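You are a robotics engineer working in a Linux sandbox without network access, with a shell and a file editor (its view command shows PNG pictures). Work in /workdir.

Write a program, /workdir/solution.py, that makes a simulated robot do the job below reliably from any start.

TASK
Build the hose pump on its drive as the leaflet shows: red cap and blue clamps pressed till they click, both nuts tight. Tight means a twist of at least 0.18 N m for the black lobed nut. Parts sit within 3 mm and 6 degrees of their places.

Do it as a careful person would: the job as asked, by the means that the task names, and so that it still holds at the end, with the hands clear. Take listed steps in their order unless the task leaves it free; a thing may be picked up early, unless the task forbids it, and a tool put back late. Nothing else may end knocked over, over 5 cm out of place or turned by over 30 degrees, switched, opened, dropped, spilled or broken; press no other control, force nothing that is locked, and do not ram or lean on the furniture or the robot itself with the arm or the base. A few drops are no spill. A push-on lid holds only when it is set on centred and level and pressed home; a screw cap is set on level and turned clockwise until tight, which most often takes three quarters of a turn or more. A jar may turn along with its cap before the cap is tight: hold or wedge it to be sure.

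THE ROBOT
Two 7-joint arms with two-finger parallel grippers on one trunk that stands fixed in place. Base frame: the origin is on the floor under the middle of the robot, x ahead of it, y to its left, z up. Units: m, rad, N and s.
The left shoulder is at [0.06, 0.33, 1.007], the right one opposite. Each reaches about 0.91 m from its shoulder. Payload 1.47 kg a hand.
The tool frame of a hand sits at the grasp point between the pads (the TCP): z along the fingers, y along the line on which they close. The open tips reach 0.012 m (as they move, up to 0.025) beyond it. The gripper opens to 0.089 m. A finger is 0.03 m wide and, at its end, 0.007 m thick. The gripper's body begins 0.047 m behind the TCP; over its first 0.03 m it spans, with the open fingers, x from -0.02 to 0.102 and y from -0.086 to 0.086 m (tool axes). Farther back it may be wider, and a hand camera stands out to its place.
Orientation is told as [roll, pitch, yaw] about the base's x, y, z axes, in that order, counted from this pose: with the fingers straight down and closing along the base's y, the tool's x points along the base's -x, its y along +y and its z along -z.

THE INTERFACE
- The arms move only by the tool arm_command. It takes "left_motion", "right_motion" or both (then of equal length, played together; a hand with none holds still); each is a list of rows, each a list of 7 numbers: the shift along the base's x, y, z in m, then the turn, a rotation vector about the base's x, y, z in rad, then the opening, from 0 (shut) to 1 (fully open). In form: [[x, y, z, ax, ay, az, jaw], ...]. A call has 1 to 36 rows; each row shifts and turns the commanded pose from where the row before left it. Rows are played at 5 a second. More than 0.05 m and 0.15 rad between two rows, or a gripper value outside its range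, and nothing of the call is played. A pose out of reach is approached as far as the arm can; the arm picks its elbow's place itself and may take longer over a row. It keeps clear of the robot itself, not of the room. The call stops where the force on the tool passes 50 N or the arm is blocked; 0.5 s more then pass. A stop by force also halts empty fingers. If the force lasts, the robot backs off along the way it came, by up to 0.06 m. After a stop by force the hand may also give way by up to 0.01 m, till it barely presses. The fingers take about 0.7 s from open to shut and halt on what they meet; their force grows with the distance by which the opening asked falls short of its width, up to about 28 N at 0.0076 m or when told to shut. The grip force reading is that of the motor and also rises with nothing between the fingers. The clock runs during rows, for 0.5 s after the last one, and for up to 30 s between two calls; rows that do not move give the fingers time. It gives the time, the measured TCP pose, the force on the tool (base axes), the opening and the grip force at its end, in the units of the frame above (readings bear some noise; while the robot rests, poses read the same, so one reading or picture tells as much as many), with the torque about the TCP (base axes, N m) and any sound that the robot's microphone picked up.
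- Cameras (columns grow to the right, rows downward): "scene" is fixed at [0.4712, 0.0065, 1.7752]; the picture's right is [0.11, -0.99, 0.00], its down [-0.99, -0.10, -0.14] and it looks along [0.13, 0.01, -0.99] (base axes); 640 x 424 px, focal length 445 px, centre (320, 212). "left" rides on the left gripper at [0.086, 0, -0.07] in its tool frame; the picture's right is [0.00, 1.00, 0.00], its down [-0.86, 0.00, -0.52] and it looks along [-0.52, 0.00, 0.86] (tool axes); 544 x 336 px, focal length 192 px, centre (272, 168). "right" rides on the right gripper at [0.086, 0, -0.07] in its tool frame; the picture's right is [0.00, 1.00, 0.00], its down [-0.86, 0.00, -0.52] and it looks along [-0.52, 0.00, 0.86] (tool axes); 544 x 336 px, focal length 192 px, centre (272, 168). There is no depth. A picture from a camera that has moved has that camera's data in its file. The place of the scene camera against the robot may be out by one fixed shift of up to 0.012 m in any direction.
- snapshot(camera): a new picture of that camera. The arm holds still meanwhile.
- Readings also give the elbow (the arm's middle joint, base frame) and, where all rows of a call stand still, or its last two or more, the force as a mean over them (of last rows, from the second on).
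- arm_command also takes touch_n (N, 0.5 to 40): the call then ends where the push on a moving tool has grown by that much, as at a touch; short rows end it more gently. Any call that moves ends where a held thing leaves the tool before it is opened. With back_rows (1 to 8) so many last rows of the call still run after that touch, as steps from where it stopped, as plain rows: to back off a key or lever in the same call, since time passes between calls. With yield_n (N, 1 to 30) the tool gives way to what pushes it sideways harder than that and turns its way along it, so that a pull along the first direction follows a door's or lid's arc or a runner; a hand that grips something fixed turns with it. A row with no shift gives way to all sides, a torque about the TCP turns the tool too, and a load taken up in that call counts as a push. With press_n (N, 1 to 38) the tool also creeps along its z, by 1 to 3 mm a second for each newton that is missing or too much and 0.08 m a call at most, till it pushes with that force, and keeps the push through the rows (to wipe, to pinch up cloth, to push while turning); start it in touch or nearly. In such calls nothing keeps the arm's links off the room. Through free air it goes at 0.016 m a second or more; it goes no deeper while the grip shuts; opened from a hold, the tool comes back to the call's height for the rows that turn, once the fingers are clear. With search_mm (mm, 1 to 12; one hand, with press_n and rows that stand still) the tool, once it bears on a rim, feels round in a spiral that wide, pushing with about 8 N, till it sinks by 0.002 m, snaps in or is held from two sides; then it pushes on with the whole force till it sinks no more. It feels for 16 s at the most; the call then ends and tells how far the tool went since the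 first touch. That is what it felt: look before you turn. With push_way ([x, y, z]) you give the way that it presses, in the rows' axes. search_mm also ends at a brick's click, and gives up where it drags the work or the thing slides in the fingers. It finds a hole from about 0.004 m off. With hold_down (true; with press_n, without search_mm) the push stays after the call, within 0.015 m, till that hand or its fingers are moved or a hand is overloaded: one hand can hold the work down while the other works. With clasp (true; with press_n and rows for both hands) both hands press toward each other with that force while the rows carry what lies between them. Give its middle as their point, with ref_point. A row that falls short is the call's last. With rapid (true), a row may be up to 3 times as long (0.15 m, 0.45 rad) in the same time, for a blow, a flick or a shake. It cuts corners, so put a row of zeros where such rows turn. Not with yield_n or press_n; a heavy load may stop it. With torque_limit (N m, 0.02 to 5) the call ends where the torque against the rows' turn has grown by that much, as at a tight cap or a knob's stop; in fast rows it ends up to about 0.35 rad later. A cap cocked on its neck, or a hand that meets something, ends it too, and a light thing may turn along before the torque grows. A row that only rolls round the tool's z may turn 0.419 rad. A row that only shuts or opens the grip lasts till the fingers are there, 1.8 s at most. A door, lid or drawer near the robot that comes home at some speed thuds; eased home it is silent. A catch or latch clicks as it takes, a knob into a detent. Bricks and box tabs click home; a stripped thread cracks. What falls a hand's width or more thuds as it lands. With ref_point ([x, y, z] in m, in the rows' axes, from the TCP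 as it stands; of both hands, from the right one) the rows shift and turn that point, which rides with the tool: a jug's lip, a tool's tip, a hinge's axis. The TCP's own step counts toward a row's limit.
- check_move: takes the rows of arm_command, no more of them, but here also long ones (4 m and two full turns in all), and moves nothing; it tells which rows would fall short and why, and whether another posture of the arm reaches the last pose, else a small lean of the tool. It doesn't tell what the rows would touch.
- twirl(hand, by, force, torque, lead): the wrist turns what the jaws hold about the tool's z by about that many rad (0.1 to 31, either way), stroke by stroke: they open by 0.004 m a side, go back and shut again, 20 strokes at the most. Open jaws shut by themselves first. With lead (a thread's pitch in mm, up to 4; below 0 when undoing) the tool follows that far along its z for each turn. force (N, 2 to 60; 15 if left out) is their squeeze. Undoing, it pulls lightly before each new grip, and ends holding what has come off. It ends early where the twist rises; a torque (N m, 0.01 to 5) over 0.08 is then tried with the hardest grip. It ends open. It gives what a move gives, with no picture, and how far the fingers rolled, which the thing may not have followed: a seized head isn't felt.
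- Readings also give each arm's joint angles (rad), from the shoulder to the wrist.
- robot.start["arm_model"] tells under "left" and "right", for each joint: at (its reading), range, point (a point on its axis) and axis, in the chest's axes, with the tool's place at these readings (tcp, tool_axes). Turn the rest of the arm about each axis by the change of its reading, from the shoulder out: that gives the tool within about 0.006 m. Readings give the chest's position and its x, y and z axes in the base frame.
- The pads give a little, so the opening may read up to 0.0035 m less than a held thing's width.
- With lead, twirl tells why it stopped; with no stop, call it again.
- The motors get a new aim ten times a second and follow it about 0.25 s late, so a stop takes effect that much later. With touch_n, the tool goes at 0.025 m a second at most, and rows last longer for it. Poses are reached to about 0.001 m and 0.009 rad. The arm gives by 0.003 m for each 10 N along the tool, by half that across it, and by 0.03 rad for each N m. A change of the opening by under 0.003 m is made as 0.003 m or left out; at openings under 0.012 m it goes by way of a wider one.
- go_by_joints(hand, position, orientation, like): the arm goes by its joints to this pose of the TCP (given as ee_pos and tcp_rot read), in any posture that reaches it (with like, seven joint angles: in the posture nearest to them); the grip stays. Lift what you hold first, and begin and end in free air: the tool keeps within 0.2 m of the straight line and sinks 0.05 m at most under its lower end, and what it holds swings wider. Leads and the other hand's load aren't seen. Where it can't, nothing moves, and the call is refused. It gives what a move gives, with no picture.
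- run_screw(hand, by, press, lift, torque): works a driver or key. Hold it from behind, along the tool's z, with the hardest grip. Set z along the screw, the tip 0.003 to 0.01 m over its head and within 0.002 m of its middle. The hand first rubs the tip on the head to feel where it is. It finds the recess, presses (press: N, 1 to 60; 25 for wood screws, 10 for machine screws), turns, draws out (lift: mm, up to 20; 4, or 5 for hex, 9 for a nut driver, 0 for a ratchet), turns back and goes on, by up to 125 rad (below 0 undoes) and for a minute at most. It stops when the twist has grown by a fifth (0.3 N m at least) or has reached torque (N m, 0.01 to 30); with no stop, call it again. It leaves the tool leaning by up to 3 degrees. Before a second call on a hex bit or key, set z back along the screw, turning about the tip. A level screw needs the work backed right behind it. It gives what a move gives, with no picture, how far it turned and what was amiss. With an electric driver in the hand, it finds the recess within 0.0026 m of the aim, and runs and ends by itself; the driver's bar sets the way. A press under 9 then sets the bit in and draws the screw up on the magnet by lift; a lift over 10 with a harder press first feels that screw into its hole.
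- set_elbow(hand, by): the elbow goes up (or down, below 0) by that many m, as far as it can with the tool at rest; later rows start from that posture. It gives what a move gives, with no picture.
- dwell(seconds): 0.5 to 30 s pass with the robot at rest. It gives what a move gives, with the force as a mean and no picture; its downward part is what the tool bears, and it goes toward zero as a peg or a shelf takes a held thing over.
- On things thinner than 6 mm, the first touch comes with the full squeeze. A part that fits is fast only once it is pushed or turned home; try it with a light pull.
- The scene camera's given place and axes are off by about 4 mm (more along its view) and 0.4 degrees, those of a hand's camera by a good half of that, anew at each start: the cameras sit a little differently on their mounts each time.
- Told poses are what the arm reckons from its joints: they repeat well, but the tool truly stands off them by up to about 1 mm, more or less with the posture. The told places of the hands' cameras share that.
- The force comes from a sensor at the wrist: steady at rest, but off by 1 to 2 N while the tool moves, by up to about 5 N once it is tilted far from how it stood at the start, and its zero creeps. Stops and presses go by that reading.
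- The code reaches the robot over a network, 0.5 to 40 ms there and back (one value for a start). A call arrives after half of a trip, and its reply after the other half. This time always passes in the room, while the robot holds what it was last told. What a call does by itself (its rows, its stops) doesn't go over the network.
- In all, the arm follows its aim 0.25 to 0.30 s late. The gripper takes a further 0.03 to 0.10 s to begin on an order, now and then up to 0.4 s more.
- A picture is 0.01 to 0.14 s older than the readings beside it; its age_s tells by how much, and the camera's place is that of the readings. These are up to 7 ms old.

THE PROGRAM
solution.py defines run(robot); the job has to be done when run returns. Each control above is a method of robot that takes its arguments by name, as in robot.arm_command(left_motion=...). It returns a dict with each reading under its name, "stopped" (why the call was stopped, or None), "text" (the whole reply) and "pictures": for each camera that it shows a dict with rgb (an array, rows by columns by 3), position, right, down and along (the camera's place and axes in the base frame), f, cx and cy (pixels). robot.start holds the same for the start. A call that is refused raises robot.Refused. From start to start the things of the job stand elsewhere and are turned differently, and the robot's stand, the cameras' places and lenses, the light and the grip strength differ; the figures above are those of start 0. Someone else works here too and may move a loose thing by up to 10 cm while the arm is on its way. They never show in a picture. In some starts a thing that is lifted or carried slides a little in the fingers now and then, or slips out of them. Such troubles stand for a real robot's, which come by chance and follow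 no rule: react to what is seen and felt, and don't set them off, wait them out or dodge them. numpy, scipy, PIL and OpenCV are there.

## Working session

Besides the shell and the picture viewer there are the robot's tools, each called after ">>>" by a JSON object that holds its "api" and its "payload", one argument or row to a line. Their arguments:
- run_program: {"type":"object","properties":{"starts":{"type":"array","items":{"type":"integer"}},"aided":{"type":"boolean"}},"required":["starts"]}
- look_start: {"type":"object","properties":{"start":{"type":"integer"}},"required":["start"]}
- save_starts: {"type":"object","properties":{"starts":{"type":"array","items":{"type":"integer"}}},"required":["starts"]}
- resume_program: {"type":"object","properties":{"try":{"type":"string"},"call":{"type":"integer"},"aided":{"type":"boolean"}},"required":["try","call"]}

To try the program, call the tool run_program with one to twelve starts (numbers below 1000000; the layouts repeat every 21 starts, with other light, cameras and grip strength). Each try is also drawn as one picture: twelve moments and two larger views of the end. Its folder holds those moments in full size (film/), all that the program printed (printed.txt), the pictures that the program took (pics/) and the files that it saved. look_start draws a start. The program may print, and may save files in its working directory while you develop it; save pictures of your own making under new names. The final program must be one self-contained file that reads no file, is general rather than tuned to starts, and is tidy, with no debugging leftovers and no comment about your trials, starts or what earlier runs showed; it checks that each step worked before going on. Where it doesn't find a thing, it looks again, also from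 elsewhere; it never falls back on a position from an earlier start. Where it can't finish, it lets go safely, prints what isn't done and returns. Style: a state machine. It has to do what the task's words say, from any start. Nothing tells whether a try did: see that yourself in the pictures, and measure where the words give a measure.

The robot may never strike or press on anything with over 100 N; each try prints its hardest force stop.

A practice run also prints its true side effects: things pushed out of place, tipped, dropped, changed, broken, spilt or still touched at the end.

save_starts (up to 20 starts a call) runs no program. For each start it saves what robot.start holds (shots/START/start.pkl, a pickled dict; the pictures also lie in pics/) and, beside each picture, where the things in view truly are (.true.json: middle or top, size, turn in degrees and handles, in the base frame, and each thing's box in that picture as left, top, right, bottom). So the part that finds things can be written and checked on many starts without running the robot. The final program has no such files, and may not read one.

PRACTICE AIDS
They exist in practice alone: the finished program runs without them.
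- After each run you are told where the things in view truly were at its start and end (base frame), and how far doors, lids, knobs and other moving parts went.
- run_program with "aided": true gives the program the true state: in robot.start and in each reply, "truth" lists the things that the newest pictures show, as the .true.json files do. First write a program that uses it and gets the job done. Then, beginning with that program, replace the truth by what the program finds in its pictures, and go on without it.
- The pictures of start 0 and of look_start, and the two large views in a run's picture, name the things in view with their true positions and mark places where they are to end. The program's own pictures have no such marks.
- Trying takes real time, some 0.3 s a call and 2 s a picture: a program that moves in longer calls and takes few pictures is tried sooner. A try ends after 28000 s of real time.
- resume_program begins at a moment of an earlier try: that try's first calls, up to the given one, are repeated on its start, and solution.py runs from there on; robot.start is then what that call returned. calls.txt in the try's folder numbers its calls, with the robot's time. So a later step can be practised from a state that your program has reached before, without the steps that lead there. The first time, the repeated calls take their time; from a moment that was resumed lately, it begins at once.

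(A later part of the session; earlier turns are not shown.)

```bash
cd /workdir; cat src/f_arm.py src/g_plan.py
```

```text
# ---------------------------------------------------------------- the arms

class Setback(Exception):
    """Something did not go as planned."""


JAW = 0.089
TRAVEL_Z = 0.885
UPPER_ARM, FOREARM, WRIST_OFFSET, HAND_LENGTH = 0.2977, 0.3512, 0.076, 0.2468
MAX_STRETCH = 0.641
MAX_TWIST = 2.7
PARK_AZIMUTH = 70 * DEG
PARK_JOINTS = [-PARK_AZIMUTH, -0.26, 0, 2.19, 0, 1.21, 0]
HAND_CAMERA = Pose(Rotation.from_matrix(np.array([[0, 1, 0], [-0.856, 0, -0.517], [-0.517, 0, 0.856]]).T).as_matrix(),
                   (0.086, 0, -0.07))


def tip_reach(opening):
    """How far the fingertips stand out beyond the TCP; they swing on links."""
    return (math.sqrt(55 ** 2 - (opening / MM / 2 - 9) ** 2) - 30) * MM


@lru_cache(maxsize=None)
def hand_blocks(opening_mm):
    """The hand as blocks (x, y and z ranges in the tool frame): fingers, linkage, palm, body, plug, camera."""
    gap, tip = opening_mm / 2, tip_reach(opening_mm * MM) / MM
    one_side = [((-15.5, 15.5), (gap, gap + 7), (tip - 42, tip)),
                ((-9, 9), (gap + 7, gap + 13), (tip - 42, tip - 14)),
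                ((-19, 19), (gap, gap + 19), (-47, tip - 40)),
                ((-12, 12), (gap + 19, gap + 43), (-77, tip - 52))]
    blocks = [block for x, y, z in one_side for block in ((x, y, z), (x, (-y[1], -y[0]), z))]
    return np.array(blocks + [((-22, 22), (-53, 53), (-77, -45)), ((-38, 38), (-58, 58), (-290, -77)),
                              ((-64, -38), (-20, 20), (-130, -88)), ((22, 103), (-22, 22), (-105, -47))])


@lru_cache(maxsize=None)
def hand_screens(opening_mm):
    """The parts of the hand that its own camera sees."""
    return [Prism(box(x[1] - x[0] + 2, y[1] - y[0] + 2, x.mean(), y.mean()), z[0], z[1])
            for x, y, z in hand_blocks(opening_mm)[:-3]]


def tool_pose(position, facing, tilt=0.0):
    """The fingers down with the camera toward a bearing, then tilted so that the camera rises."""
    x = math.cos(tilt) * heading(facing) + math.sin(tilt) * UP
    y = heading(facing - QUARTER)
    return Pose(np.array([x, y, np.cross(x, y)]).T, position)


def facing_of(tool):
    return bearing(tool.R[:, 1]) + QUARTER


def spun(tool, angle):
    return tool.turned(tool.R[:, 2] * angle)


def eased(count):
    """Shares of a move done after each row; the fastest row covers no more than one part in count."""
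    speeds = np.array([0.3, 0.7, *[1.0] * max(count - 2, 0), 0.7, 0.3] if count > 1 else [0.6, 0.4])
    return np.cumsum(speeds) / speeds.sum()


class Arm:
    def __init__(self, robot, name):
        self.robot, self.name = robot, name
        self.side = 1 if name == "left" else -1
        self.shoulder = np.add(robot.start["chest position"], robot.start["arm_model"][name]["point"][0])
        self.mount, self.calibrated = Pose(), False
        self.opening, self.load, self.parked = JAW, None, False
        self.note(robot.start)

    # what the arm can reach

    def azimuth(self, tool):
        return bearing(tool.t - self.shoulder)

    def twist(self, tool):
        return wrap(facing_of(tool) - self.azimuth(tool))

    def posture(self, tool):
        """With the elbow up: the distance from shoulder to wrist, the wrist's bend and roll, wrist and elbow."""
        axis = tool.R[:, 2]
        flange, elbow = tool.t - HAND_LENGTH * axis, self.shoulder
        for _ in range(2):
            side = unit(elbow - flange - axis * (axis @ (elbow - flange)))
            wrist = flange + WRIST_OFFSET * side
            span = length(wrist - self.shoulder)
            way = (wrist - self.shoulder) / span
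            along = min((span ** 2 + UPPER_ARM ** 2 - FOREARM ** 2) / (2 * span), UPPER_ARM)
            elbow = self.shoulder + along * way + math.sqrt(UPPER_ARM ** 2 - along ** 2) * unit(UP - way * way[2])
        bend = math.atan2((elbow - wrist) @ side, (wrist - elbow) @ axis)
        return span, bend, math.atan2(side @ tool.R[:, 1], -side @ tool.R[:, 0]), wrist, elbow

    def reaches(self, tool):
        span, bend, roll, _, _ = self.posture(tool)
        return span < MAX_STRETCH and bend > 0.45 and max(abs(roll), abs(self.twist(tool))) < MAX_TWIST

    def pulled_in(self, tool):
        for _ in range(4):
            tool = tool.shifted(-heading(self.azimuth(tool)) * max(0, self.posture(tool)[0] - MAX_STRETCH + 2 * MM))
        return tool

    def room(self, tool, opening, points):
        """The least distance from hand and forearm to these points."""
        if not len(points):
            return math.inf
        blocks = hand_blocks(round(opening / MM)) * MM
        local = tool.inverse()(points)
        local = local[(np.abs(local[:, :2]) < 0.13).all(1), None]
        gaps = length(np.maximum(np.maximum(blocks[:, :, 0] - local, local - blocks[:, :, 1]), 0))
        _, _, _, wrist, elbow = self.posture(tool)
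        forearm = [point for point in np.linspace(wrist, elbow, 6) if point[2] < 0.98]
        return min([gaps.min(initial=0.03)] + [length(points - point).min() - 0.06 for point in forearm])

    @staticmethod
    def clears_bench(tool, opening):
        blocks = hand_blocks(round(opening / MM)) * MM
        lowest = tool.t[2] + (blocks * tool.R[2, :, None]).min(2).sum(1) - BENCH_Z
        return lowest[:2].min() > 0.5 * MM and lowest[2:].min() > 6 * MM

    # moving

    def note(self, reply):
        """Keeps the readings of a reply."""
        def read(name):
            return reply[f"{self.name}_{name}"]
        self.pose = Pose(Rotation.from_euler("xyz", read("tcp_rot")).as_matrix() @ np.diag([-1, 1, -1]), read("ee_pos"))
        self.width, self.joints = read("width"), np.array(read("joint angles"))
        self.force, self.reply = np.array(read("contact_force")), reply
        return reply

    def play(self, rows, **options):
        """Plays rows of shift and turn. Tells whether a stop that was asked for ended them."""
        self.parked = False
        rows = [[*map(float, row), float(self.opening / JAW)] for row in rows]
        for first in range(0, len(rows), 36):
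            reply = self.note(self.robot.arm_command(**{f"{self.name}_motion": rows[first:first + 36]}, **options))
            if self.load and self.width < self.load.width - 5 * MM:
                self.load = None
                raise Setback("the part slipped out of the fingers")
            if reply["stopped"] and options:
                return True
            if reply["stopped"] or "out of reach" in reply["text"]:
                raise Setback(f"the {self.name} arm was stopped: {reply['stopped'] or 'out of reach'}")
        return False

    def rows_between(self, start, goal, step):
        """Rows along a straight line, turning the way that keeps the wrist within its range."""
        swing = self.twist(goal) + self.azimuth(goal) - self.twist(start) - self.azimuth(start)
        rest = start.turn_to(goal.turned(-UP * swing))
        count = math.ceil(max(length(goal.t - start.t) / step, (abs(swing) + length(rest)) / 0.14))
        poses = [start] + [start.turned(rest * share).turned(UP * swing * share).shifted((goal.t - start.t) * share)
                           for share in eased(count)]
        return [np.append(b.t - a.t, a.turn_to(b)) for a, b in zip(poses, poses[1:])]

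    def move(self, *goals, step=0.045, **options):
        rows, start = [], self.pose
        for goal in goals:
            if goal is goals[-1] or length(goal.t - start.t) > 5 * MM or length(start.turn_to(goal)) > 0.05:
                rows += self.rows_between(start, goal, step)
                start = goal
        return self.play(rows + [np.zeros(6)], **options)

    def spin(self, angle):
        """Rolls about the tool's own axis."""
        shares = np.diff(eased(math.ceil(abs(angle) / 0.4)), prepend=0)
        self.play([np.append(np.zeros(3), self.pose.R[:, 2] * angle * share) for share in shares] + [np.zeros(6)])

    def lower(self, legs, touch):
        """Goes straight down in legs of (distance, step). Tells whether a touch ended it."""
        rows = []
        for distance, step in legs:
            count = math.ceil(distance / step)
            rows += [np.append(-UP * distance / count, np.zeros(3)) for _ in range(count)]
        return bool(rows) and self.play(rows, touch_n=touch)

    def overhead(self, tool):
        """The same pose at a height where the hand and its load pass over everything."""
        lowest = tool.t[2] - 0.03
        if self.load:
            lowest = min(lowest, self.load.in_hand(tool).hull[:, 2].min())
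        return self.pulled_in(tool.shifted(UP * max(0, TRAVEL_Z - lowest)))

    def travel(self, goal):
        """Up, across with the fingers down, and down to the goal."""
        def ways_up(tool):
            raised = self.overhead(tool)
            return [raised, self.overhead(tool_pose(raised.t, facing_of(tool)))]
        self.move(*ways_up(self.pose), *ways_up(goal)[::-1], goal)

    def set_jaws(self, opening):
        self.opening = min(opening, JAW)
        self.play([np.zeros(6)] * 2)

    def release(self, extra):
        self.load = None
        self.set_jaws(self.width + extra)

    def park(self):
        """Goes to the robot's side, out of the cameras' way, and takes the posture with the elbow up."""
        if self.parked:
            return
        azimuth = self.side * PARK_AZIMUTH
        goal = tool_pose(self.shoulder + 0.4 * heading(azimuth), azimuth)
        if self.pose.t[2] < 0.99:
            self.travel(goal)
        if np.abs(self.joints - PARK_JOINTS).max() > 0.35:
            self.note(self.robot.go_by_joints(hand=self.name, position=goal.t.tolist(),
                                              orientation=[0, 0, wrap(azimuth + HALF)], like=PARK_JOINTS))
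        self.parked = True

    def look(self):
        picture = self.robot.snapshot(camera=self.name)["pictures"][self.name]
        screens = [(hand_screens(round(self.width / MM)), self.pose)]
        if self.load:
            screens.append(self.load.in_hand(self.pose).solid)
        return View(picture, self.pose @ HAND_CAMERA, self.mount, screens)

    def own_view(self, view):
        """The same picture in the tool's frame, to see what the fingers hold."""
        return View(view.picture, HAND_CAMERA, self.mount, [(view.screens[0][0], Pose())])


# ---------------------------------------------------------------- the leaflet's steps, and how to grip for them

class Step:
    """One part and its seat, on the drive or on the rotor.

    entry: how far over its seat the part first meets what guides it.
    turns: in how many ways, turned about the upright, it fits there.
    """

    def __init__(self, kind, xy, z, entry, turns, on_rotor=False):
        self.kind, self.entry, self.on_rotor = kind, entry * MM, on_rotor
        lie = Y_UP @ Pose(t=(0, 16.5 * MM, -6 * MM)) if kind is CLAMP else Pose()
        self.seats = [Pose.level(*np.multiply(xy, MM), z * MM, k * FULL / turns) @ lie for k in range(turns)]


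STEPS = [Step(ROTOR, (0, 0), DECK + 2, 52.5, 4),
         *(Step(ROLLER, xy, 5, 28, 24, on_rotor=True) for xy in PINS),
         Step(PLATE, (0, 0), 26, 27, 4, on_rotor=True),
         Step(CAP, (0, 0), 103, 9.5, 24),
         *(Step(CLAMP, xy, DECK, 9, 2) for xy in SOCKETS),
         Step(TRACK, (0, 0), DECK, 51.5, 1),
         Step(COVER, (0, 0), DECK + 36, 15.5, 1),
         *(Step(NUT, xy, DECK + 41, 10.5, 24) for xy in STUDS)]
GAP_TO_TAKE, GAP_TO_LEAVE = 16 * MM, 5 * MM
HOVER = 0.05


class Grip:
    """A way for one arm to hold a thing: the tool's pose for it, and the thing's pose in the tool's frame."""

    def __init__(self, arm, thing, pinch, facing, tilt):
        self.arm, self.kind, self.pinch, self.width = arm, thing.kind, pinch, pinch.width
        self.facing, self.tilt = facing, tilt
        hull, centre = thing.hull, thing.pose(pinch.centre)
        corner = math.copysign(15 * MM, -tilt)
        ahead = corner * max(0.0, 1 - abs(tilt) / (45 * DEG))
        if tilt > 50 * DEG:
            foot = ((hull - centre) @ heading(facing)).max()
            ahead = foot - max(30 * MM * math.cos(tilt) + 3 * MM, 1.25 * foot)
        floor = hull[:, 2].min() + (thing.kind.tips if thing.upright else 1.5 * MM)
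        tool = tool_pose(at_height((centre + ahead * heading(facing))[:2], floor), facing, tilt)
        self.tool = tool @ Pose(t=(-corner, 0, -tip_reach(pinch.width)))
        self.held = self.tool.inverse() @ thing.pose

    def renewed(self, thing):
        """The same grip on the thing as it is now known to lie."""
        across = bearing(thing.pose.R @ self.pinch.axis)
        return Grip(self.arm, thing, self.pinch, self.facing + wrap(across + QUARTER - self.facing, HALF), self.tilt)

    def shut_on(self, thing, tool):
        """Notes where the thing lies in the hand once the fingers have pushed it to their middle."""
        held = tool.inverse() @ thing.pose
        centre, across = held(self.pinch.centre), held.R @ self.pinch.axis
        if self.pinch.flat:
            held = held.turned(np.cross(across, Y) * np.sign(across[1]), centre)
        self.held = held.shifted(-Y * centre[1])

    def in_hand(self, tool):
        return Thing(self.kind, tool @ self.held)

    def tool_at(self, pose):
        """The tool's pose when the held thing has this pose."""
        return pose @ self.held.inverse()


class Plan:
    """To take a thing with a grip and bring it to a pose: on the bench, or as the seat of a step."""

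    def __init__(self, thing, grip, goal, seat=None):
        self.thing, self.grip, self.goal, self.seat = thing, grip, goal, seat


class Bench:
    """What is known to stand where, and what the arms can do about it."""

    def __init__(self, left, right):
        self.left, self.right = left, right
        self.front = self.leaflet = self.drive = None
        self.loose, self.built = [], {}

    def assembly(self):
        """The drive and the parts on it; these are kept relative to the drive."""
        return [self.drive] + [Thing(step.kind, self.drive.pose @ pose) for step, pose in self.built.items()]

    def things(self, without=None):
        things = [self.leaflet, *(self.assembly() if self.drive else ()), *self.loose]
        return [thing for thing in things if thing is not None and thing is not without]

    def solids(self, without=None):
        return [thing.solid for thing in self.things(without)]

    def points(self, without=None):
        return np.vstack([thing.hull for thing in self.things(without)])

    def seat(self, step, index=0):
        return self.drive.pose @ (self.built[STEPS[0]] if step.on_rotor else Pose()) @ step.seats[index]

    def missing(self, kind):
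        return kind.count - sum(thing.kind is kind for thing in self.things())

    def observe(self, view, low, high, doubted=()):
        """Brings up to date what lies loose between two corners of the bench."""
        for thing in [thing for thing in self.loose if (low < thing.middle[:2]).all() and (thing.middle[:2] < high).all()]:
            others = self.solids(without=thing)
            if view.colour(thing, others)[1] > 0.8:
                seen = Thing(thing.kind, *fit([view], *thing.solid, slack(6, 6, 0, 0, 0, 10), others, (5, 3, 2, 1.5, 1, 1)))
                if seen.score * (0.7 + view.colour(seen, others)[0]) > SEEN:
                    thing.pose = seen.pose
                else:
                    self.loose.remove(thing)
        for kind in PARTS:
            if self.missing(kind):
                found = [thing for thing in find_things(view, kind, low, high, self.things())
                         if all(length(thing.middle - spot) > 0.02 for spot in doubted)]
                self.loose += found[:self.missing(kind)]

    def ease(self, arm, tool, opening, points, need, rise=HOVER):
        """How comfortable a pose is for an arm, in mm of room less penalties; None if it will not do."""
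        if not (arm.reaches(tool) and arm.reaches(tool.shifted(UP * rise)) and arm.clears_bench(tool, opening)):
            return None
        room = arm.room(tool, opening, points)
        if room < need:
            return None
        span, _, roll, _, _ = arm.posture(tool)
        return min(room, 15 * MM) / MM - 0.4 * roll ** 2 - max(0, span - 0.62) / (4 * MM)

    def grips(self, thing, arms, tilts):
        """The grips with which the thing can be taken where it lies, the most comfortable first."""
        points, own, rated_grips = self.points(without=thing), thing.hull, []
        for pinch in thing.kind.pinches:
            across = thing.pose.R @ pinch.axis
            if abs(across[2]) > 0.12:
                continue
            for arm, side, tilt in product(arms, (-1, 1), tilts):
                grip = Grip(arm, thing, pinch, bearing(across) + side * QUARTER, tilt * DEG)
                opening = pinch.width + GAP_TO_TAKE
                ease = self.ease(arm, grip.tool, opening, points, 4 * MM)
                if ease is not None and arm.room(grip.tool, opening, own) > 1 * MM:
                    rated_grips.append((ease - 0.12 * abs(tilt), grip))
        return [grip for _, grip in sorted(rated_grips, key=lambda pair: -pair[0])]

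    def building(self, thing, step):
        """A plan that takes the thing straight to its seat, if the left arm can do that."""
        points = self.points(without=thing)
        for grip in self.grips(thing, [self.left], [0]) if thing.upright else ():
            options = []
            for index in range(len(step.seats)):
                tool = grip.tool_at(self.seat(step, index))
                ease = self.ease(self.left, tool, grip.width + GAP_TO_LEAVE, points, 0.8 * MM, step.entry + 0.01)
                if ease is not None:
                    options.append((ease, index))
            if options:
                index = max(options)[1]
                return Plan(thing, grip, self.seat(step, index), index)
        return None

    def spots(self, thing, arm, reach, keep_free):
        """Free places for the thing that both this arm and the left one can get at, the roomiest first."""
        xy = Chart((0.3, -0.25), (0.8, 0.6), 0.01).xy.reshape(-1, 2)
        radius = thing.kind.radius
        far = length(xy - self.left.shoulder[:2])
        usable = ((self.front.inverse()(at_height(xy, 0.0))[:, 0] > radius + 0.015) & (far > 0.38) & (far < 0.68)
                  & (length(xy - arm.shoulder[:2]) < reach))
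        xy = xy[usable]
        room = cKDTree(np.vstack([self.points(without=thing), *keep_free])[:, :2]).query(xy)[0] - radius
        worth = np.where(room > 0.015, np.minimum(room, 0.07) - 0.03 * length(xy - thing.middle[:2]), -1)
        for _ in range(8):
            if not len(worth) or worth.max() < -0.5:
                return
            best = xy[worth.argmax()]
            worth[length(xy - best) < 0.045] = -1
            yield best

    def moves(self, thing, arms, stand_up, keep_free=()):
        """Plans that set the thing down elsewhere on the bench, as it lies or stood up."""
        points = self.points(without=thing)
        for grip in self.grips(thing, arms, [60, 52] if stand_up else [0, 10, 20, 30, 38, 45])[:6]:
            arm, tilt = grip.arm, grip.tilt - QUARTER * stand_up
            if stand_up and not grip.in_hand(tool_pose(grip.tool.t, 0, tilt)).upright:
                continue
            for xy in self.spots(thing, arm, 0.7 + 0.2 * max(tilt, 0), keep_free):
                options = []
                for facing in np.arange(0, FULL, 30 * DEG):
                    goal = thing.kind.resting(tool_pose(grip.tool.t, facing, tilt).R @ grip.held.R, xy)
                    ease = self.ease(arm, grip.tool_at(goal), grip.width + GAP_TO_TAKE, points, 8 * MM)
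                    if ease is not None:
                        options.append((ease, Plan(thing, grip, goal)))
                yield from (plan for _, plan in sorted(options, key=lambda pair: -pair[0]))

    def route(self, thing, step, depth):
        """The first of at most so many moves, after which the thing can be built in."""
        if depth == 0:
            return self.building(thing, step)
        for stand_up in [False] if thing.upright or depth > 1 else [True]:
            for plan in islice(self.moves(thing, [self.left, self.right], stand_up), 40):
                pose, thing.pose = thing.pose, plan.goal
                follows = self.route(thing, step, depth - 1)
                thing.pose = pose
                if follows:
                    return plan
        return None

    def plan_for(self, step):
        things = sorted((thing for thing in self.loose if thing.kind is step.kind),
                        key=lambda thing: (not thing.upright, length(thing.middle - self.left.shoulder)))
        plans = (self.route(thing, step, depth) for depth in range(3) for thing in things)
        return next(filter(None, plans), None)

    def within_reach(self, drive, limit):
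        """Whether the left arm, fingers down, gets over the studs, the sockets and the track's legs."""
        spots = drive(at_height(np.array(STUDS + SOCKETS + [(49, -30), (-49, -30)]) * MM, 0.0))
        return length((spots - self.left.shoulder)[:, :2]).max() < limit

    def drive_shift(self):
        """The slide that brings the drive within reach with the least ado, and the parts in its way."""
        drive, options = self.drive.pose, []
        for xy in Chart((-0.24, -0.16), (0.01, 0.17), 0.01).xy.reshape(-1, 2):
            shift = at_height(xy, 0.0)
            if not self.within_reach(drive.shifted(shift), 0.675):
                continue
            corners = at_height(DRIVE.prisms[0].loops[0], 0.0)
            if self.front.inverse()(drive(corners) + shift)[:, 0].min() < 0.015:
                continue
            lane = cv2.convexHull(np.float32(np.vstack([drive(corners), drive(corners) + shift])[:, :2]))
            in_way = [thing for thing in self.loose if self.near(lane, thing, shift)]
            options.append((length(shift) + 0.04 * len(in_way), shift, in_way))
        return min(options, key=lambda option: option[0])[1:] if options else (None, None)

    def near(self, lane, thing, shift):
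        """Whether a thing lies in the drive's lane, or would end too close to the drive to be taken."""
        gap = -cv2.pointPolygonTest(lane, tuple(map(float, thing.middle[:2])), True) - thing.kind.radius
        closer = length(thing.middle - self.drive.middle - shift) < length(thing.middle - self.drive.middle)
        return gap < (0.015 if closer else 0.004)
```

```bash
cd /workdir; cat src/h_job.py; cat tmp/build.py tmp/dev_tail.py tmp/rec.py tmp/ed.py
```

```text
# ---------------------------------------------------------------- the job, as a state machine

MOUNT_FREE = slack(3, 3, 3, 0.4, 0.4, 0.4)


class Job:
    """Each state is a method that returns the next state."""

    def __init__(self, robot):
        self.robot = robot
        self.left, self.right = Arm(robot, "left"), Arm(robot, "right")
        self.bench = Bench(self.left, self.right)
        self.scene_mount, self.drive_placed = Pose(), False
        self.plan, self.doubted, self.setbacks = None, [], 0

    def run(self, state=None):
        state = state or self.survey
        while state:
            try:
                state = state()
            except Setback as setback:
                print(f"Setback: {setback}.")
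                self.setbacks += 1
                state = self.recover if self.setbacks < 4 else None

    def recover(self):
        for arm in (self.left, self.right):
            if arm.load:
                return None
            if not arm.parked:
                arm.move(arm.pose.shifted(UP * 0.04), step=0.015)
        return self.survey

    @property
    def step(self):
        return next((step for step in STEPS if step not in self.bench.built), None)

    def take_turn(self, arm):
        (self.right if arm is self.left else self.left).park()
        return arm

    # finding things

    def survey(self):
        bench = self.bench
        self.left.park()
        self.right.park()
        picture = self.robot.snapshot(camera="scene")["pictures"]["scene"]
        axes = np.array([picture["right"], picture["down"], picture["along"]]).T
        view = View(picture, Pose(Rotation.from_matrix(axes).as_matrix(), picture["position"]), self.scene_mount)
        self.scene = view
        if bench.leaflet is None:
            bench.front, bench.leaflet = find_front(view), find_leaflet(view)
            bench.drive = find_things(view, DRIVE, WORK_LOW, WORK_HIGH, [bench.leaflet])[0]
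        bench.observe(view, WORK_LOW, WORK_HIGH, self.doubted)
        return self.choose

    def look_round(self, arm, hover, opening, quarters):
        """Pictures from a pose, with the hand rolled by quarter turns and last unrolled."""
        points = self.bench.points()
        for rise in np.arange(0, 0.1, 0.02):
            pose = arm.pulled_in(hover.shifted(UP * rise))
            def free(angle):
                return (abs(arm.twist(pose) - angle) < MAX_TWIST
                        and all(arm.room(spun(pose, angle * share), opening, points) > 6 * MM for share in (0.5, 1)))
            angles = sorted((angle for angle in (-QUARTER, QUARTER, -HALF, HALF) if free(angle) and free(angle / 2)),
                            key=lambda angle: (abs(angle), abs(arm.twist(pose) - angle)))[:quarters]
            if angles:
                break
        angles = sorted(angles, key=abs)[::-1] + [0.0]
        arm.opening = opening
        arm.travel(spun(pose, angles[0]) if pose.lean > 3.1 else pose)
        if pose.lean <= 3.1:
            arm.spin(angles[0])
        views = [arm.look()]
        for before, angle in zip(angles, angles[1:]):
            arm.spin(angle - before)
            views.append(arm.look())
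        return views

    def refine(self, arm, views, thing, lean=0.0):
        """Fits a thing to several views. The first time, that also shows how the camera sits on this hand."""
        others = self.bench.solids(without=thing)
        free = slack(4, 4, 2, lean, lean, 4)
        mount_free = FIXED if arm.calibrated or len(views) < 3 else MOUNT_FREE
        spreads = (2, 1.5, 1, 1, 1) if arm.calibrated else (6, 4, 3, 2, 1.5, 1, 1, 1)
        thing.pose, thing.score = fit(views, *thing.solid, free, others, spreads, mount_free=mount_free)
        if mount_free is not FIXED and thing.score > SEEN:
            arm.mount, arm.calibrated = views[0].mount, True
        return thing.score > 0.3

    def locate_drive(self, views):
        """Measures the drive, and the rotor on it, from the left hand."""
        bench, drive = self.bench, self.bench.drive
        others = bench.solids(without=drive)
        pose, support = fit(views[-1:], *drive.solid, slack(10, 10, 1, 0, 0, 4), others, (10, 6, 4, 3, 2, 1.5, 1))
        if support < 0.4:
            near = drive.middle[:2]
            found = find_things(views[-1], DRIVE, near - 0.25, near + 0.25, [bench.leaflet])
            if not found:
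                raise Setback("the drive is not where it was")
            pose = found[0].pose
        drive.pose = Pose.level(*pose.t[:2], BENCH_Z, pose.yaw)
        self.refine(self.left, views, drive, lean=0.05)
        if self.step and self.step.on_rotor:
            rotor = drive.pose @ bench.built[STEPS[0]]
            others = [thing.solid for thing in bench.assembly() if thing.kind is not ROTOR]
            rotor, _ = fit(views, ROTOR.prisms, rotor, slack(0.5, 0.5, 0.3, 0, 0, 4), others)
            bench.built[STEPS[0]] = drive.pose.inverse() @ rotor

    def measure_drive(self):
        arm, drive = self.take_turn(self.left), self.bench.drive
        over = at_height(drive.pose.t[:2], TRAVEL_Z + 0.03)
        hover = arm.pulled_in(tool_pose(over, bearing(over - arm.shoulder)))
        views = self.look_round(arm, hover, JAW, 1 if arm.calibrated else 3)
        self.locate_drive(views)
        fit([self.scene], *drive.solid, FIXED, self.bench.solids(without=drive), (6, 4, 3, 2, 1.5, 1),
            mount_free=slack(8, 8, 3, 0.1, 0.1, 0.3)) if not self.drive_placed and self.scene.mount is self.scene_mount else None
        return self.place_drive

    # deciding

    def choose(self):
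        if not self.left.calibrated:
            return self.measure_drive
        if not self.drive_placed:
            return self.place_drive
        if self.step is None:
            return self.finish
        self.plan = self.bench.plan_for(self.step)
        if self.plan is None:
            raise Setback(f"no way to fetch the {self.step.kind.name}")
        return self.approach

    def place_drive(self):
        bench = self.bench
        if bench.within_reach(bench.drive.pose, 0.69):
            self.drive_placed = True
            return self.choose
        shift, in_way = bench.drive_shift()
        if in_way:
            lane = [bench.drive.hull + shift * share for share in (0.33, 0.67, 1)]
            self.plan = next(bench.moves(in_way[0], [self.left, self.right], False, lane))
        else:
            self.plan = Plan(bench.drive, bench.grips(bench.drive, [self.left], [0, 10, 20, 30, 38, 45])[0],
                             bench.drive.pose.shifted(shift))
        return self.approach

    # taking and leaving

    def approach(self):
        plan, bench = self.plan, self.bench
        thing, grip, arm = plan.thing, plan.grip, self.take_turn(plan.grip.arm)
        expected = thing.pose
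        views = self.look_round(arm, grip.tool.shifted(UP * HOVER), grip.width + GAP_TO_TAKE, 1 if arm.calibrated else 2)
        if thing is bench.drive:
            self.locate_drive(views)
        else:
            near = thing.middle[:2]
            bench.observe(views[-1], near - 0.14, near + 0.14)
            if thing not in bench.loose:
                if bench.missing(thing.kind):
                    self.doubted.append(thing.middle)
                    return self.survey
                return self.choose
            self.refine(arm, views, thing)
        plan.grip = grip = grip.renewed(thing)
        if not arm.reaches(grip.tool) or arm.room(grip.tool, grip.width + GAP_TO_TAKE, bench.points(without=thing)) < 2 * MM:
            return self.choose
        return self.grasp

    def grasp(self):
        thing, grip, arm = self.plan.thing, self.plan.grip, self.plan.grip.arm
        depth = np.ptp(thing.hull[:, 2]) - thing.kind.tips * thing.upright + 5 * MM
        arm.move(arm.pulled_in(grip.tool.shifted(UP * HOVER)), grip.tool.shifted(UP * depth), step=0.02)
        if arm.lower([(arm.pose.t[2] - grip.tool.t[2], 4 * MM)], touch=6):
            raise Setback(f"the fingers met something at the {thing.kind.name}")
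        arm.set_jaws(0)
        if abs(arm.width - grip.width) > 3 * MM:
            raise Setback(f"the fingers missed the {thing.kind.name}")
        grip.shut_on(thing, arm.pose)
        arm.load = grip
        if thing is self.bench.drive:
            return self.drag
        self.bench.loose.remove(thing)
        self.first_hold = arm.own_view(arm.look())
        arm.move(arm.pose.shifted(UP * 0.03), step=0.015)
        return self.set_down if self.plan.seat is None else self.align

    def drag(self):
        arm, drive = self.left, self.bench.drive
        arm.move(arm.pose.shifted(at_height((self.plan.goal.t - drive.pose.t)[:2], 0.0)), step=5 * MM)
        drive.pose = drive.pose.shifted(at_height((arm.load.in_hand(arm.pose).pose.t - drive.pose.t)[:2], 0.0))
        arm.release(GAP_TO_TAKE)
        arm.move(arm.pose.shifted(UP * 0.06), step=0.02)
        return self.measure_drive

    def set_down(self):
        thing, grip, arm, goal = self.plan.thing, self.plan.grip, self.plan.grip.arm, self.plan.goal
        arm.travel(grip.tool_at(goal).shifted(UP * 0.03))
        self.check_hold([arm.look()])
        arm.move(grip.tool_at(goal).shifted(UP * 8 * MM), step=0.01)
        arm.lower([(12 * MM, 1 * MM)], touch=3)
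        held = grip.in_hand(arm.pose)
        thing.pose = thing.kind.resting(goal.R, held.middle[:2])
        self.bench.loose.append(thing)
        arm.release(GAP_TO_TAKE)
        arm.move(arm.pose.shifted(UP * HOVER), step=0.02)
        return self.choose

    # building

    def check_hold(self, views):
        grip = self.plan.grip
        views = [grip.arm.own_view(view) for view in views]
        big = grip.kind.radius > 0.03
        free = slack(1, 1, 1, 0.5, 1, 2) if big else slack(1, 1, 0, 0, 0, 0)
        grip.held, _ = fit(views, grip.kind.prisms, grip.held, free)

    def align(self):
        bench, arm, grip, step = self.bench, self.left, self.plan.grip, self.step
        seat = bench.seat(step, self.plan.seat)
        top = max(thing.hull[:, 2].max() for thing in bench.assembly())
        rise = top + 8 * MM - Thing(step.kind, seat).hull[:, 2].min()
        views = self.look_round(arm, grip.tool_at(seat).shifted(UP * rise), 0, 1)
        self.locate_drive(views)
        self.check_hold(views)
        for _ in range(2):
            over = grip.tool_at(bench.seat(step, self.plan.seat)).shifted(UP * (step.entry + 5 * MM))
            arm.move(Pose(over.R, at_height(over.t[:2], arm.pose.t[2])), over, step=0.015)
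            views.append(arm.look())
            self.locate_drive(views)
            self.check_hold(views[-1:])
        self.views = views
        arm.move(grip.tool_at(bench.seat(step, self.plan.seat)).shifted(UP * (step.entry + 4 * MM)))
        return self.insert

    def height(self):
        """How far the held part is over its seat."""
        return self.left.pose.t[2] - self.plan.grip.tool_at(self.bench.seat(self.step, self.plan.seat)).t[2]

    def insert(self):
        arm, step = self.left, self.step
        arm.lower([(self.height() - step.entry + 4 * MM, 1 * MM), (step.entry - 7 * MM, 3 * MM), (6 * MM, 1 * MM)], touch=5)
        if self.height() > 2.5 * MM and step.kind is not NUT:
            arm.play([np.zeros(6)] * 5, press_n=12, search_mm=3)
        if self.height() > 2.5 * MM and step.kind is not NUT:
            arm.lower([(self.height() + 2 * MM, 2 * MM)], touch=8)
        return {CAP: self.press, CLAMP: self.press, NUT: self.tighten}.get(step.kind, self.let_go)

    def press(self):
        arm = self.left
        tool = arm.pose
        top = self.plan.grip.in_hand(tool).hull[:, 2].max()
        arm.release(GAP_TO_LEAVE)
        arm.move(Pose(tool.R, at_height(tool.t[:2], top + 0.03)), step=0.01)
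        arm.set_jaws(0)
        arm.lower([(0.012, 1.5 * MM)], touch=3)
        arm.play([np.zeros(6)] * 15, press_n=36)
        return self.let_go

    def tighten(self):
        arm = self.left
        for _ in range(3):
            arm.note(self.robot.twirl(hand="left", by=31, force=15, torque=0.3, lead=1.0))
            self.height()
            arm.look()
        arm.load = None
        arm.opening = arm.width
        return self.let_go

    def let_go(self):
        bench, arm, step = self.bench, self.left, self.step
        if arm.load:
            arm.release(GAP_TO_LEAVE)
        bench.built[step] = bench.drive.pose.inverse() @ bench.seat(step, self.plan.seat)
        arm.move(arm.pose.shifted(UP * (0.06 if step.kind is ROTOR else 0.045)), step=0.015)
        arm.look()
        return self.choose

    def finish(self):
        self.left.park()
        self.right.park()


def run(robot):
    Job(robot).run()
import sys, glob, pickle, base64, zlib, re, argparse
ap=argparse.ArgumentParser(); ap.add_argument('--final',action='store_true'); ap.add_argument('--resume',nargs=2); ap.add_argument('--stop',default='False'); ap.add_argument('--verbose',action='store_true'); ap.add_argument('--extra'); ap.add_argument('--out',default='/workdir/solution.py')
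a=ap.parse_args()
src=''.join(open(f).read() for f in sorted(glob.glob('/workdir/src/[a-z]_*.py')))
if not a.final:
    job=src[src.index('class Job'):]
    names=set(re.findall(r'self\.(\w+)\b(?!\()',job))&set(re.findall(r'    def (\w+)\(self\)',job))-{'step'}
    head=f"\nSTATE_NAMES={sorted(names)}\nVERBOSE={a.verbose}\nSTOP=lambda job,name: {a.stop}\n"
    if a.resume:
        d=glob.glob(f'/workdir/runs/{int(a.resume[0]):03d}_*')[0]; n,name,b=pickle.load(open(d+'/check.pkl','rb'))[int(a.resume[1])]
        head+=f"RESUME_CALL={n}\nRESUME_STATE={name!r}\nRESUME={base64.b64encode(zlib.compress(b))!r}\n"; print('try',d.split('/')[-1],'call',n,name)
    else: head+="RESUME_CALL=0\nRESUME=None\n"
    src+=head+open('/workdir/tmp/dev_tail.py').read().replace('\nEXTRA\n','\n'+(open(a.extra).read() if a.extra else '')+'\n')
compile(src,'solution.py','exec'); open(a.out,'w').write(src); print(len(src.split('\n')),'lines')

# ================================================================ development tail
import re, pickle, io, base64, sys, time, traceback, zlib
np.set_printoptions(precision=2, suppress=True, linewidth=200)
G = globals()
KINDS = {k.name: k for k in (DRIVE, LEAFLET, BENCH) + PARTS}
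class Rob:
    def __init__(s, robot, n=0):
        s.r, s.n, s.start, s.Refused, s.t, s.truth, s.job = robot, n, robot.start, robot.Refused, 0, robot.start.get('truth'), None
    def __getattr__(s, name):
        f = getattr(s.r, name)
        def call(**kw):
            s.n += 1
            r = f(**kw)
            s.t = r.get('time', s.t)
            if r.get('truth'): s.truth = r['truth']
            opts = {k: v for k, v in kw.items() if not k.endswith('_motion')}
            hand = 'right' if 'right_motion' in kw or kw.get('hand') == 'right' else 'left'
            if name == 'snapshot':
                for c, p in r['pictures'].items(): p['call'] = s.n
            extra = [l for l in r['text'].split('\n') if l and not any(l.startswith(k) for k in ('left_', 'right_', 'time', 'chest', 'left joints', 'right joints'))]
            if name != 'snapshot' and (VERBOSE or opts or r['stopped']):
                rows = kw.get(hand + '_motion')
                print(f"   [{s.n}] {s.t:.0f}s {hand[0]} {name if rows is None else len(rows)} {opts if name!='go_by_joints' else ''} p={np.array(r[hand+'_ee_pos'])*1000} F={np.array(r[hand+'_contact_force'])} Tz={r[hand+'_ft_torque'][2]:.2f} w={r[hand+'_width']*1000:.1f}", re.sub(r'stopped in row (\d+) \(\w+ hand\): the force on the tool changed.*', r'TOUCH \1', ' | '.join(extra))[:420])
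            return r
        return call
class Pk(pickle.Pickler):
    def persistent_id(s, o):
        if isinstance(o, Kind): return ('kind', o.name)
        if isinstance(o, Step): return ('step', STEPS.index(o))
        if isinstance(o, Rob): return ('robot',)
        if isinstance(o, Prism): return ('prism', [l / MM for l in o.loops], o.z0 / MM, o.z1 / MM)
        if isinstance(o, type) and G.get(o.__name__) is o and o.__module__ == Pose.__module__: return ('class', o.__name__)
    def reducer_override(s, o):
        if isinstance(o, View):
            return (dict, ([('is_view', 1), ('call', o.picture.get('call')), ('cam', {k: v for k, v in o.picture.items() if k != 'rgb'}), ('told', o.told), ('mount', o.mount), ('screens', o.screens)],))
        return NotImplemented
class Un(pickle.Unpickler):
    def persistent_load(s, p):
        if p[0] == 'prism': return Prism(p[1][0], p[2], p[3], [h[::-1] for h in p[1][1:]])
        return {'kind': lambda: KINDS[p[1]], 'step': lambda: STEPS[p[1]], 'robot': lambda: s.robot, 'class': lambda: G[p[1]]}[p[0]]()
def dumps(o):
    b = io.BytesIO(); Pk(b).dump(o); return b.getvalue()
def loads(b, robot=None):
    u = Un(io.BytesIO(b)); u.robot = robot; return u.load()
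def show(p): return f"({p.t[0]*1000:.1f} {p.t[1]*1000:.1f} {p.t[2]*1000:.1f} y{p.yaw/DEG:.1f})"
def delta(a, b): return f"[{(b.t-a.t)*1000} {a.turn_to(b)/DEG}]"
RECORD = []
_look = Arm.look
def look(self):
    v = _look(self); job = self.robot.job
    RECORD.append(dumps(dict(view=v, arm=self.name, tool=self.pose, width=self.width, load=self.load and (self.load.kind, self.load.held), state=job.dev_state, step=job.step, things=job.bench.things(), thing=job.plan and job.plan.thing)))
    return v
Arm.look = look
STATES = [n for n in STATE_NAMES]
def wrap_state(name):
    f = getattr(Job, name)
    def g(self, *a):
        rob = self.robot; rob.job = self; self.dev_state = name
        CHECK.append((rob.n, name, dumps(self)))
        p = self.plan
        info = f"{p.thing.kind.name} {show(p.thing.pose)} {p.grip.arm.name} tilt {p.grip.tilt/DEG:.0f} twist {p.grip.arm.twist(p.grip.tool)/DEG:.0f} -> {'seat' if p.seat is not None else show(p.goal)}" if p and name == 'approach' else ''
        if name not in ('choose',): print(f"#{len(CHECK)-1} call {rob.n} t={rob.t:.0f} {name} {info}", flush=True)
        if STOP(self, name): raise SystemExit
        return f(self, *a)
    g.__name__ = name
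    setattr(Job, name, g)
CHECK = []
for _n in STATES: wrap_state(_n)
EXTRA
def run(robot):
    rob = Rob(robot, RESUME_CALL); t0 = time.time()
    try:
        if RESUME:
            job = loads(zlib.decompress(base64.b64decode(RESUME)), rob); job.left.note(robot.start) if 'left_ee_pos' in robot.start else None
            rob.job = job
            job.run(getattr(job, RESUME_STATE))
        else:
            Job(rob).run()
    except SystemExit:
        pass
    except Exception:
        traceback.print_exc(file=sys.stdout)
    print('calls', rob.n, 'sim', rob.t, 'real', round(time.time() - t0))
    pickle.dump(CHECK, open('check.pkl', 'wb')); pickle.dump(RECORD, open('record.pkl', 'wb'))
exec(open('/workdir/tmp/lib.py').read())
import io
G=globals()
KINDS = {k.name: k for k in (DRIVE, LEAFLET, BENCH) + PARTS}
class Un(pickle.Unpickler):
    def persistent_load(s, p):
        if p[0] == 'prism': return Prism(p[1][0], p[2], p[3], [h[::-1] for h in p[1][1:]])
        return {'kind': lambda: KINDS[p[1]], 'step': lambda: STEPS[p[1]], 'robot': lambda: None, 'class': lambda: G[p[1]]}[p[0]]()
def loads(b): return Un(io.BytesIO(b)).load()
def rundir(n): return glob.glob(f'/workdir/runs/{n:03d}_*' if isinstance(n,int) else '/workdir/runs/%03d_start%d'%n)[0]
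def records(n):
    d=rundir(n); R=[loads(b) for b in pickle.load(open(d+'/record.pkl','rb'))]
    pics=sorted((f for f in glob.glob(d+'/pics/*.png') if 'scene' not in f and not f.split('/')[-1].startswith('000_')),key=lambda f:int(f.split('/')[-1].split('_')[0]))
    assert 0<=len(pics)-len(R)<=3,(len(pics),len(R)); pics=pics[len(pics)-len(R):]
    for r,f in zip(R,pics):
        v=r['view']; p=dict(v['cam']); p['rgb']=np.array(Image.open(f).convert('RGB')); r['file']=f; r['call']=v['call']
        r['view']=View(p,v['told'],v['mount'],v['screens'])
    return R
def checks(n): return pickle.load(open(rundir(n)+'/check.pkl','rb'))
def show(p): return f"({p.t[0]*1000:.1f} {p.t[1]*1000:.1f} {p.t[2]*1000:.1f} y{p.yaw/DEG:.1f})"
def delta(a, b): return f"[{np.round((b.t-a.t)*1000,2)} {np.round(a.turn_to(b)/DEG,2)}]"
def sub(p,*pairs):
    p='/workdir/'+p; s=open(p).read()
    for a,b in pairs:
        assert s.count(a)==1,(a,s.count(a))
        s=s.replace(a,b)
    open(p,'w').write(s)
```

```bash
cd /workdir; ls runs | tail -20; cat tmp/lib.py; cat tmp/t5.py; ls shots | head -30; ls runs/015_start10; cut -c1-330 runs/015_start10/printed.txt | tail -60
```

```text
003_start0
004_start8
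005_start8
006_start8
007_start8
008_start8
009_start15
010_start10
011_start10
012_start10
012_start14
012_start17
012_start29
012_start3
013_start10
014_start10
015_start10
016_start10
017_start10
018_start10
import pickle, sys, json, glob, time
from PIL import Image
for _f in sorted(glob.glob('/workdir/src/[a-z]_*.py')): exec(compile(open(_f).read(),_f,'exec'))
np.set_printoptions(precision=4,suppress=True,linewidth=160)
def grid(ims,cols,out='/workdir/tmp/v.png'):
    ims=list(ims)
    while len(ims)%cols: ims.append(np.zeros_like(ims[0]))
    Image.fromarray(np.vstack([np.hstack(ims[i:i+cols]) for i in range(0,len(ims),cols)])).save(out)
def told_of(p): return Pose(Rotation.from_matrix(np.array([p["right"], p["down"], p["along"]], float).T).as_matrix(), p["position"])
def overlay(view,items,size=500,pad=1.25,text=None,others=(),focus=None):
    uvs=[]
    for shape,pose in items:
        e=Edges(view,shape,pose,[it for it in items if it[1] is not pose]+list(others)); uvs.append(view.project(pose(e.points)))
    a=np.vstack(uvs if focus is None else [uvs[k] for k in focus])
    if len(a)==0: a=np.array([[0,0],[544,336.]])
    c=(a.min(0)+a.max(0))/2; h=(a.max(0)-a.min(0)).max()/2*pad+2; s=size/(2*h)
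    M=np.array([[s,0,size/2-s*c[0]],[0,s,size/2-s*c[1]]])
    im=cv2.warpAffine(view.rgb,M,(size,size),flags=cv2.INTER_CUBIC)
    for k,uv in enumerate(uvs):
        for p in uv: cv2.circle(im,tuple(np.round(((p-c)*s+size/2)*16).astype(int)),12,[(0,255,0),(255,0,255),(0,255,255)][k%3],-1,cv2.LINE_AA,4)
    if text: cv2.putText(im,text,(4,14),0,0.5,(255,255,0),1)
    return im
KIND={'pump drive':DRIVE,'cream pump track':TRACK,'black pump rotor':ROTOR,'orange roller':ROLLER,'silver rotor plate':PLATE,'clear pump cover':COVER,'red rotor cap':CAP,'blue tube clamp':CLAMP,'black lobed nut':NUT}
OFF={DRIVE:4,TRACK:-7.3,COVER:-7.5}
def true_things(T):
    out=[]
    for t in T:
        if t['name'] not in KIND: continue
        k=KIND[t['name']]
        out.append(Thing(k,Pose.level(*t['centre'][:2],.74,t['yaw']*DEG+(HALF if k is CLAMP else 0))@Pose(t=(0,OFF.get(k,0)*MM,0))))
        out[-1].raw=t
    return out
def shot(s,cam='scene'):
    st=pickle.load(open(f'/workdir/shots/{s}/start.pkl','rb')); p=st['pictures'][cam]
    T={}
    for c in ['scene','left','right']:
        for t in json.load(open(f'/workdir/shots/{s}/pics/000_{c}.true.json'))['things']: T[(t['name'],tuple(t['centre']))]=t
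    return st,View(p,told_of(p)),true_things(T.values())
exec(open('/workdir/tmp/lib.py').read())
def bench_of(s):
    st,v,T=shot(s)
    class R: start=st
    B=Bench(Arm(R,'left'),Arm(R,'right'))
    a,b,c,d=pickle.load(open(f'/workdir/shots/{s}/leaf.pkl','rb'))
    B.leaflet=Thing(LEAFLET,Pose(a,b)); B.front=Pose(c,d); B.drive=[t for t in T if t.kind is DRIVE][0]; B.loose=[t for t in T if t.kind is not DRIVE]
    return B
for s in map(int,sys.argv[1:]):
    B=bench_of(s); t0=time.time(); out=[]; worst=0
    if not B.within_reach(B.drive.pose,0.69):
        for it in range(8):
            shift,way=B.drive_shift()
            if shift is None: out.append('NOSHIFT'); break
            if not way:
                g=B.grips(B.drive,[B.left],[0,10,20,30,38,45])
                out.append(f'drag{(shift[:2]*100).round().astype(int)} t{g[0].tilt/DEG:.0f}' if g else 'NOGRIP'); B.drive.pose=B.drive.pose.shifted(shift); break
            lane=[B.drive.hull+shift*k for k in (.33,.66,1)]
            p=next(B.moves(way[0],[B.left,B.right],False,lane),None)
            if p is None: out.append('NOCLEAR '+way[0].kind.name); B.loose.remove(way[0]); continue
            out.append('clear-'+way[0].kind.name); way[0].pose=p.goal
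    for step in STEPS:
        o=step.kind.name
        for it in range(4):
            t1=time.time(); p=B.plan_for(step); worst=max(worst,time.time()-t1)
            if p is None:
                o+=':FAIL'; B.built[step]=B.drive.pose.inverse()@B.seat(step); break
            if p.seat is not None:
                B.loose.remove(p.thing); B.built[step]=B.drive.pose.inverse()@p.goal; break
            o+=f':{p.grip.arm.name[0].upper()}{p.grip.tilt/DEG:.0f}'; p.thing.pose=p.goal
        if ':' in o: out.append(o)
    print(s,round(time.time()-t0),round(worst,1),' '.join(out),flush=True)
0
1
10
11
12
13
14
15
16
17
18
19
2
3
4
5
6
7
8
9
calls.txt
check.pkl
film
film.png
pics
printed.txt
record.pkl
solution.py
      hold [[-0.05 -0.08 -0.01] [-0.08 -0.05 -0.02]]0.73 [[ 0.04 -0.01  0.01] [ 0.01 -0.07 -0.01]]0.73
      drive (674.6 190.3 740.5 y11.9) 0.79 lean 0.05 singles [-0.03  0.08  0.19] [-0.11  0.02 -0.17] [ 0.12  0.1  -0.09] rotor (0.3 0.1 58.9 y-1.5)
      hold [[-0.08 -0.04  0.01] [-0.04 -0.   -0.01]]0.73 [[ 0.03  0.03 -0.02] [ 0.06  0.02 -0.  ]]0.74
#8 call 484 t=880 insert 
      off seat [[-0.34  0.81 19.93] [-0.33  0.03 -0.25]]
   [485] 885s l 18 {'touch_n': 5} p=[674.4 190.  869.2] F=[-0.7 -0.9  1.1] Tz=-0.02 w=34.5 TOUCH 18
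      off seat [[0.06 0.21 1.13] [-0.09 -0.13 -0.14]]
      off seat [[0.06 0.21 1.13] [-0.09 -0.13 -0.14]]
#9 call 485 t=885 let_go 
#11 call 488 t=888 approach nut (523.9 135.5 740.0 y-1.0) left tilt 0 twist -38 -> seat
      refine (524.1 136.3 741.6 y-0.6) 0.79 [[ 0.59 -0.99  1.6 ] [-0.   -0.    0.41]]
#12 call 492 t=896 grasp 
   [494] 899s l 5 {'touch_n': 6} p=[524.3 136.5 770.7] F=[-0.3 -1.   0.1] Tz=0.01 w=39.6 
#13 call 497 t=902 align 
      drive (674.1 190.0 740.2 y11.9) 0.72 lean 0.06 singles [-0.17  0.11  0.32] [ 0.35  0.05 -0.14] rotor (0.3 0.1 58.9 y-1.5)
      hold [[-1.68 -0.04  1.42] [ 0.49  0.51 -0.07]]0.69 [[0.26 0.03 0.02] [-0.04  2.47  0.16]]0.65 [[-0.68  0.18  0.67] [ 0.45  1.73 -1.58]]0.69
      drive (674.1 190.0 740.1 y11.9) 0.74 lean 0.06 singles [-0.14  0.1   0.41] [ 0.38  0.05 -0.06] [-0.17 -0.02 -0.17] rotor (0.3 0.1 58.9 y-1.5)
      hold [[-1.3  -0.14  1.48] [ 0.48  0.46 -0.06]]0.69 [[ 0.22 -0.03  0.29] [ 0.48  1.83 -1.31]]0.68
      drive (674.0 190.0 740.2 y11.8) 0.74 lean 0.05 singles [ 0.45  0.09 -0.11] [-0.08  0.02 -0.25] [-0.09 -0.08  0.16] rotor (0.3 0.1 58.9 y-1.5)
      hold [[-1.3  -0.26  1.48] [ 0.47  0.46 -0.06]]0.69 [[-0.19 -0.07  0.63] [ 0.4   1.61 -1.63]]0.67
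#14 call 506 t=914 insert 
      off seat [[ 0.18 -0.49 15.08] [0.15 0.2  0.21]]
   [507] 916s l 17 {'touch_n': 5} p=[736.2 202.5 876.8] F=[-0.6 -0.7  0.4] Tz=0.01 w=26.0 TOUCH 8
      off seat [[-0.12 -0.29  8.38] [0.15 0.2  0.21]]
      off seat [[-0.12 -0.29  8.38] [0.15 0.2  0.21]]
#15 call 507 t=916 tighten 
   [508] 979s l twirl {'hand': 'left', 'by': 31, 'force': 15, 'torque': 0.3, 'lead': 1.0} p=[735.5 202.5 872.7] F=[-0.4 -0.8  0.1] Tz=0.00 w=38.9 fingers rolled: 17.977 | strokes: 7
      off seat [[-0.82 -0.29  4.28] [   0.57    0.37 -130.02]]
   [510] 1040s l twirl {'hand': 'left', 'by': 31, 'force': 15, 'torque': 0.3, 'lead': 1.0} p=[735.9 202.9 869.3] F=[-0.5 -0.8  0.3] Tz=0.00 w=38.9 fingers rolled: 15.708 | strokes: 6
      off seat [[-0.42  0.11  0.88] [   0.09   -0.75 -129.79]]
   [512] 1074s l twirl {'hand': 'left', 'by': 31, 'force': 15, 'torque': 0.3, 'lead': 1.0} p=[736.2 203.2 868.2] F=[-0.5 -0.9  0.1] Tz=0.01 w=39.1 fingers rolled: 4.485 | strokes: 4 | stopped: the twist at the wrist rose to the torque asked for
      off seat [[-0.12  0.41 -0.22] [-0.7  -0.13 15.16]]
#16 call 513 t=1074 let_go 
#18 call 515 t=1076 approach nut (477.3 -80.1 740.0 y15.4) left tilt 0 twist -0 -> seat
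      refine (477.9 -78.6 741.5 y16.4) 0.78 [[ 0.83 -0.7   1.49] [-0.   -0.   -0.37]]
#19 call 519 t=1082 grasp 
   [521] 1085s l 5 {'touch_n': 6} p=[478.  -79.2 769.8] F=[-0.7 -1.3  0.2] Tz=0.00 w=39.1 
#20 call 524 t=1089 align 
      drive (675.0 190.8 740.3 y12.1) 0.72 lean 0.02 singles [ 0.06 -0.14 -0.03] [-0.07 -0.    0.55] rotor (0.3 0.1 58.9 y-1.5)
      hold [[ 2.07  0.09 -1.54] [-0.19  2.74  1.19]]0.48 [[-0.3   0.01  0.43] [0.18 0.73 0.2 ]]0.52 [[-0.17 -0.12  0.19] [-0.28  1.46  2.  ]]0.66
      drive (674.9 190.7 740.3 y12.1) 0.73 lean 0.01 singles [ 0.14 -0.07 -0.  ] [0.02 0.07 0.59] [-0.35 -0.15  0.39] rotor (0.3 0.1 58.9 y-1.5)
      hold [[ 2.12  0.07 -1.39] [-0.23  2.66  1.33]]0.48 [[ 0.15 -0.12  0.08] [-0.3   1.33  2.11]]0.66
      drive (674.9 190.7 740.3 y12.0) 0.73 lean 0.01 singles [0.03 0.09 0.56] [-0.33 -0.12  0.37] [-0.23 -0.12  0.29] rotor (0.3 0.1 58.9 y-1.5)
      hold [[ 1.59  0.16 -0.84] [-0.28  2.25  2.24]]0.49 [[0.24 0.05 0.12] [-0.15  1.31  2.29]]0.65
#21 call 533 t=1099 insert 
      off seat [[ 0.52  0.13 15.27] [ 0.03  0.4  -0.29]]
   [534] 1101s l 17 {'touch_n': 5} p=[612.9 177.  876. ] F=[-0.7 -0.7  0.9] Tz=0.02 w=26.0 TOUCH 8
      off seat [[0.02 0.03 8.17] [-0.08  0.41 -0.29]]
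      off seat [[0.02 0.03 8.17] [-0.08  0.41 -0.29]]
#22 call 534 t=1101 tighten 
   [535] 1164s l twirl {'hand': 'left', 'by': 31, 'force': 15, 'torque': 0.3, 'lead': 1.0} p=[613.  176.9 872.6] F=[-0.9 -0.7  0.4] Tz=0.00 w=38.9 fingers rolled: 17.628 | strokes: 7
      off seat [[ 0.12 -0.07  4.77] [  -0.3     0.75 -111.5 ]]
   [537] 1224s l twirl {'hand': 'left', 'by': 31, 'force': 15, 'torque': 0.3, 'lead': 1.0} p=[612.1 176.7 868.4] F=[-0.6 -0.6  0.6] Tz=-0.01 w=38.9 fingers rolled: 15.708 | strokes: 6
      off seat [[-0.78 -0.27  0.57] [   0.86    1.06 -111.9 ]]
   [539] 1259s l twirl {'hand': 'left', 'by': 31, 'force': 15, 'torque': 0.3, 'lead': 1.0} p=[612.6 176.8 867.8] F=[-0.7 -0.2  0.5] Tz=0.00 w=39.1 fingers rolled: 4.59 | strokes: 4 | stopped: the twist at the wrist rose to the torque asked for
      off seat [[-0.28 -0.17 -0.03] [ 1.34 -0.35  9.96]]
#23 call 540 t=1259 let_go 
#25 call 542 t=1261 finish 
   [544] 1268s l go_by_joints  p=[ 196.8  705.9 1006.6] F=[-0.2 -0.3  0.2] Tz=0.00 w=39.1 
calls 544 sim 1268.2 real 820
```

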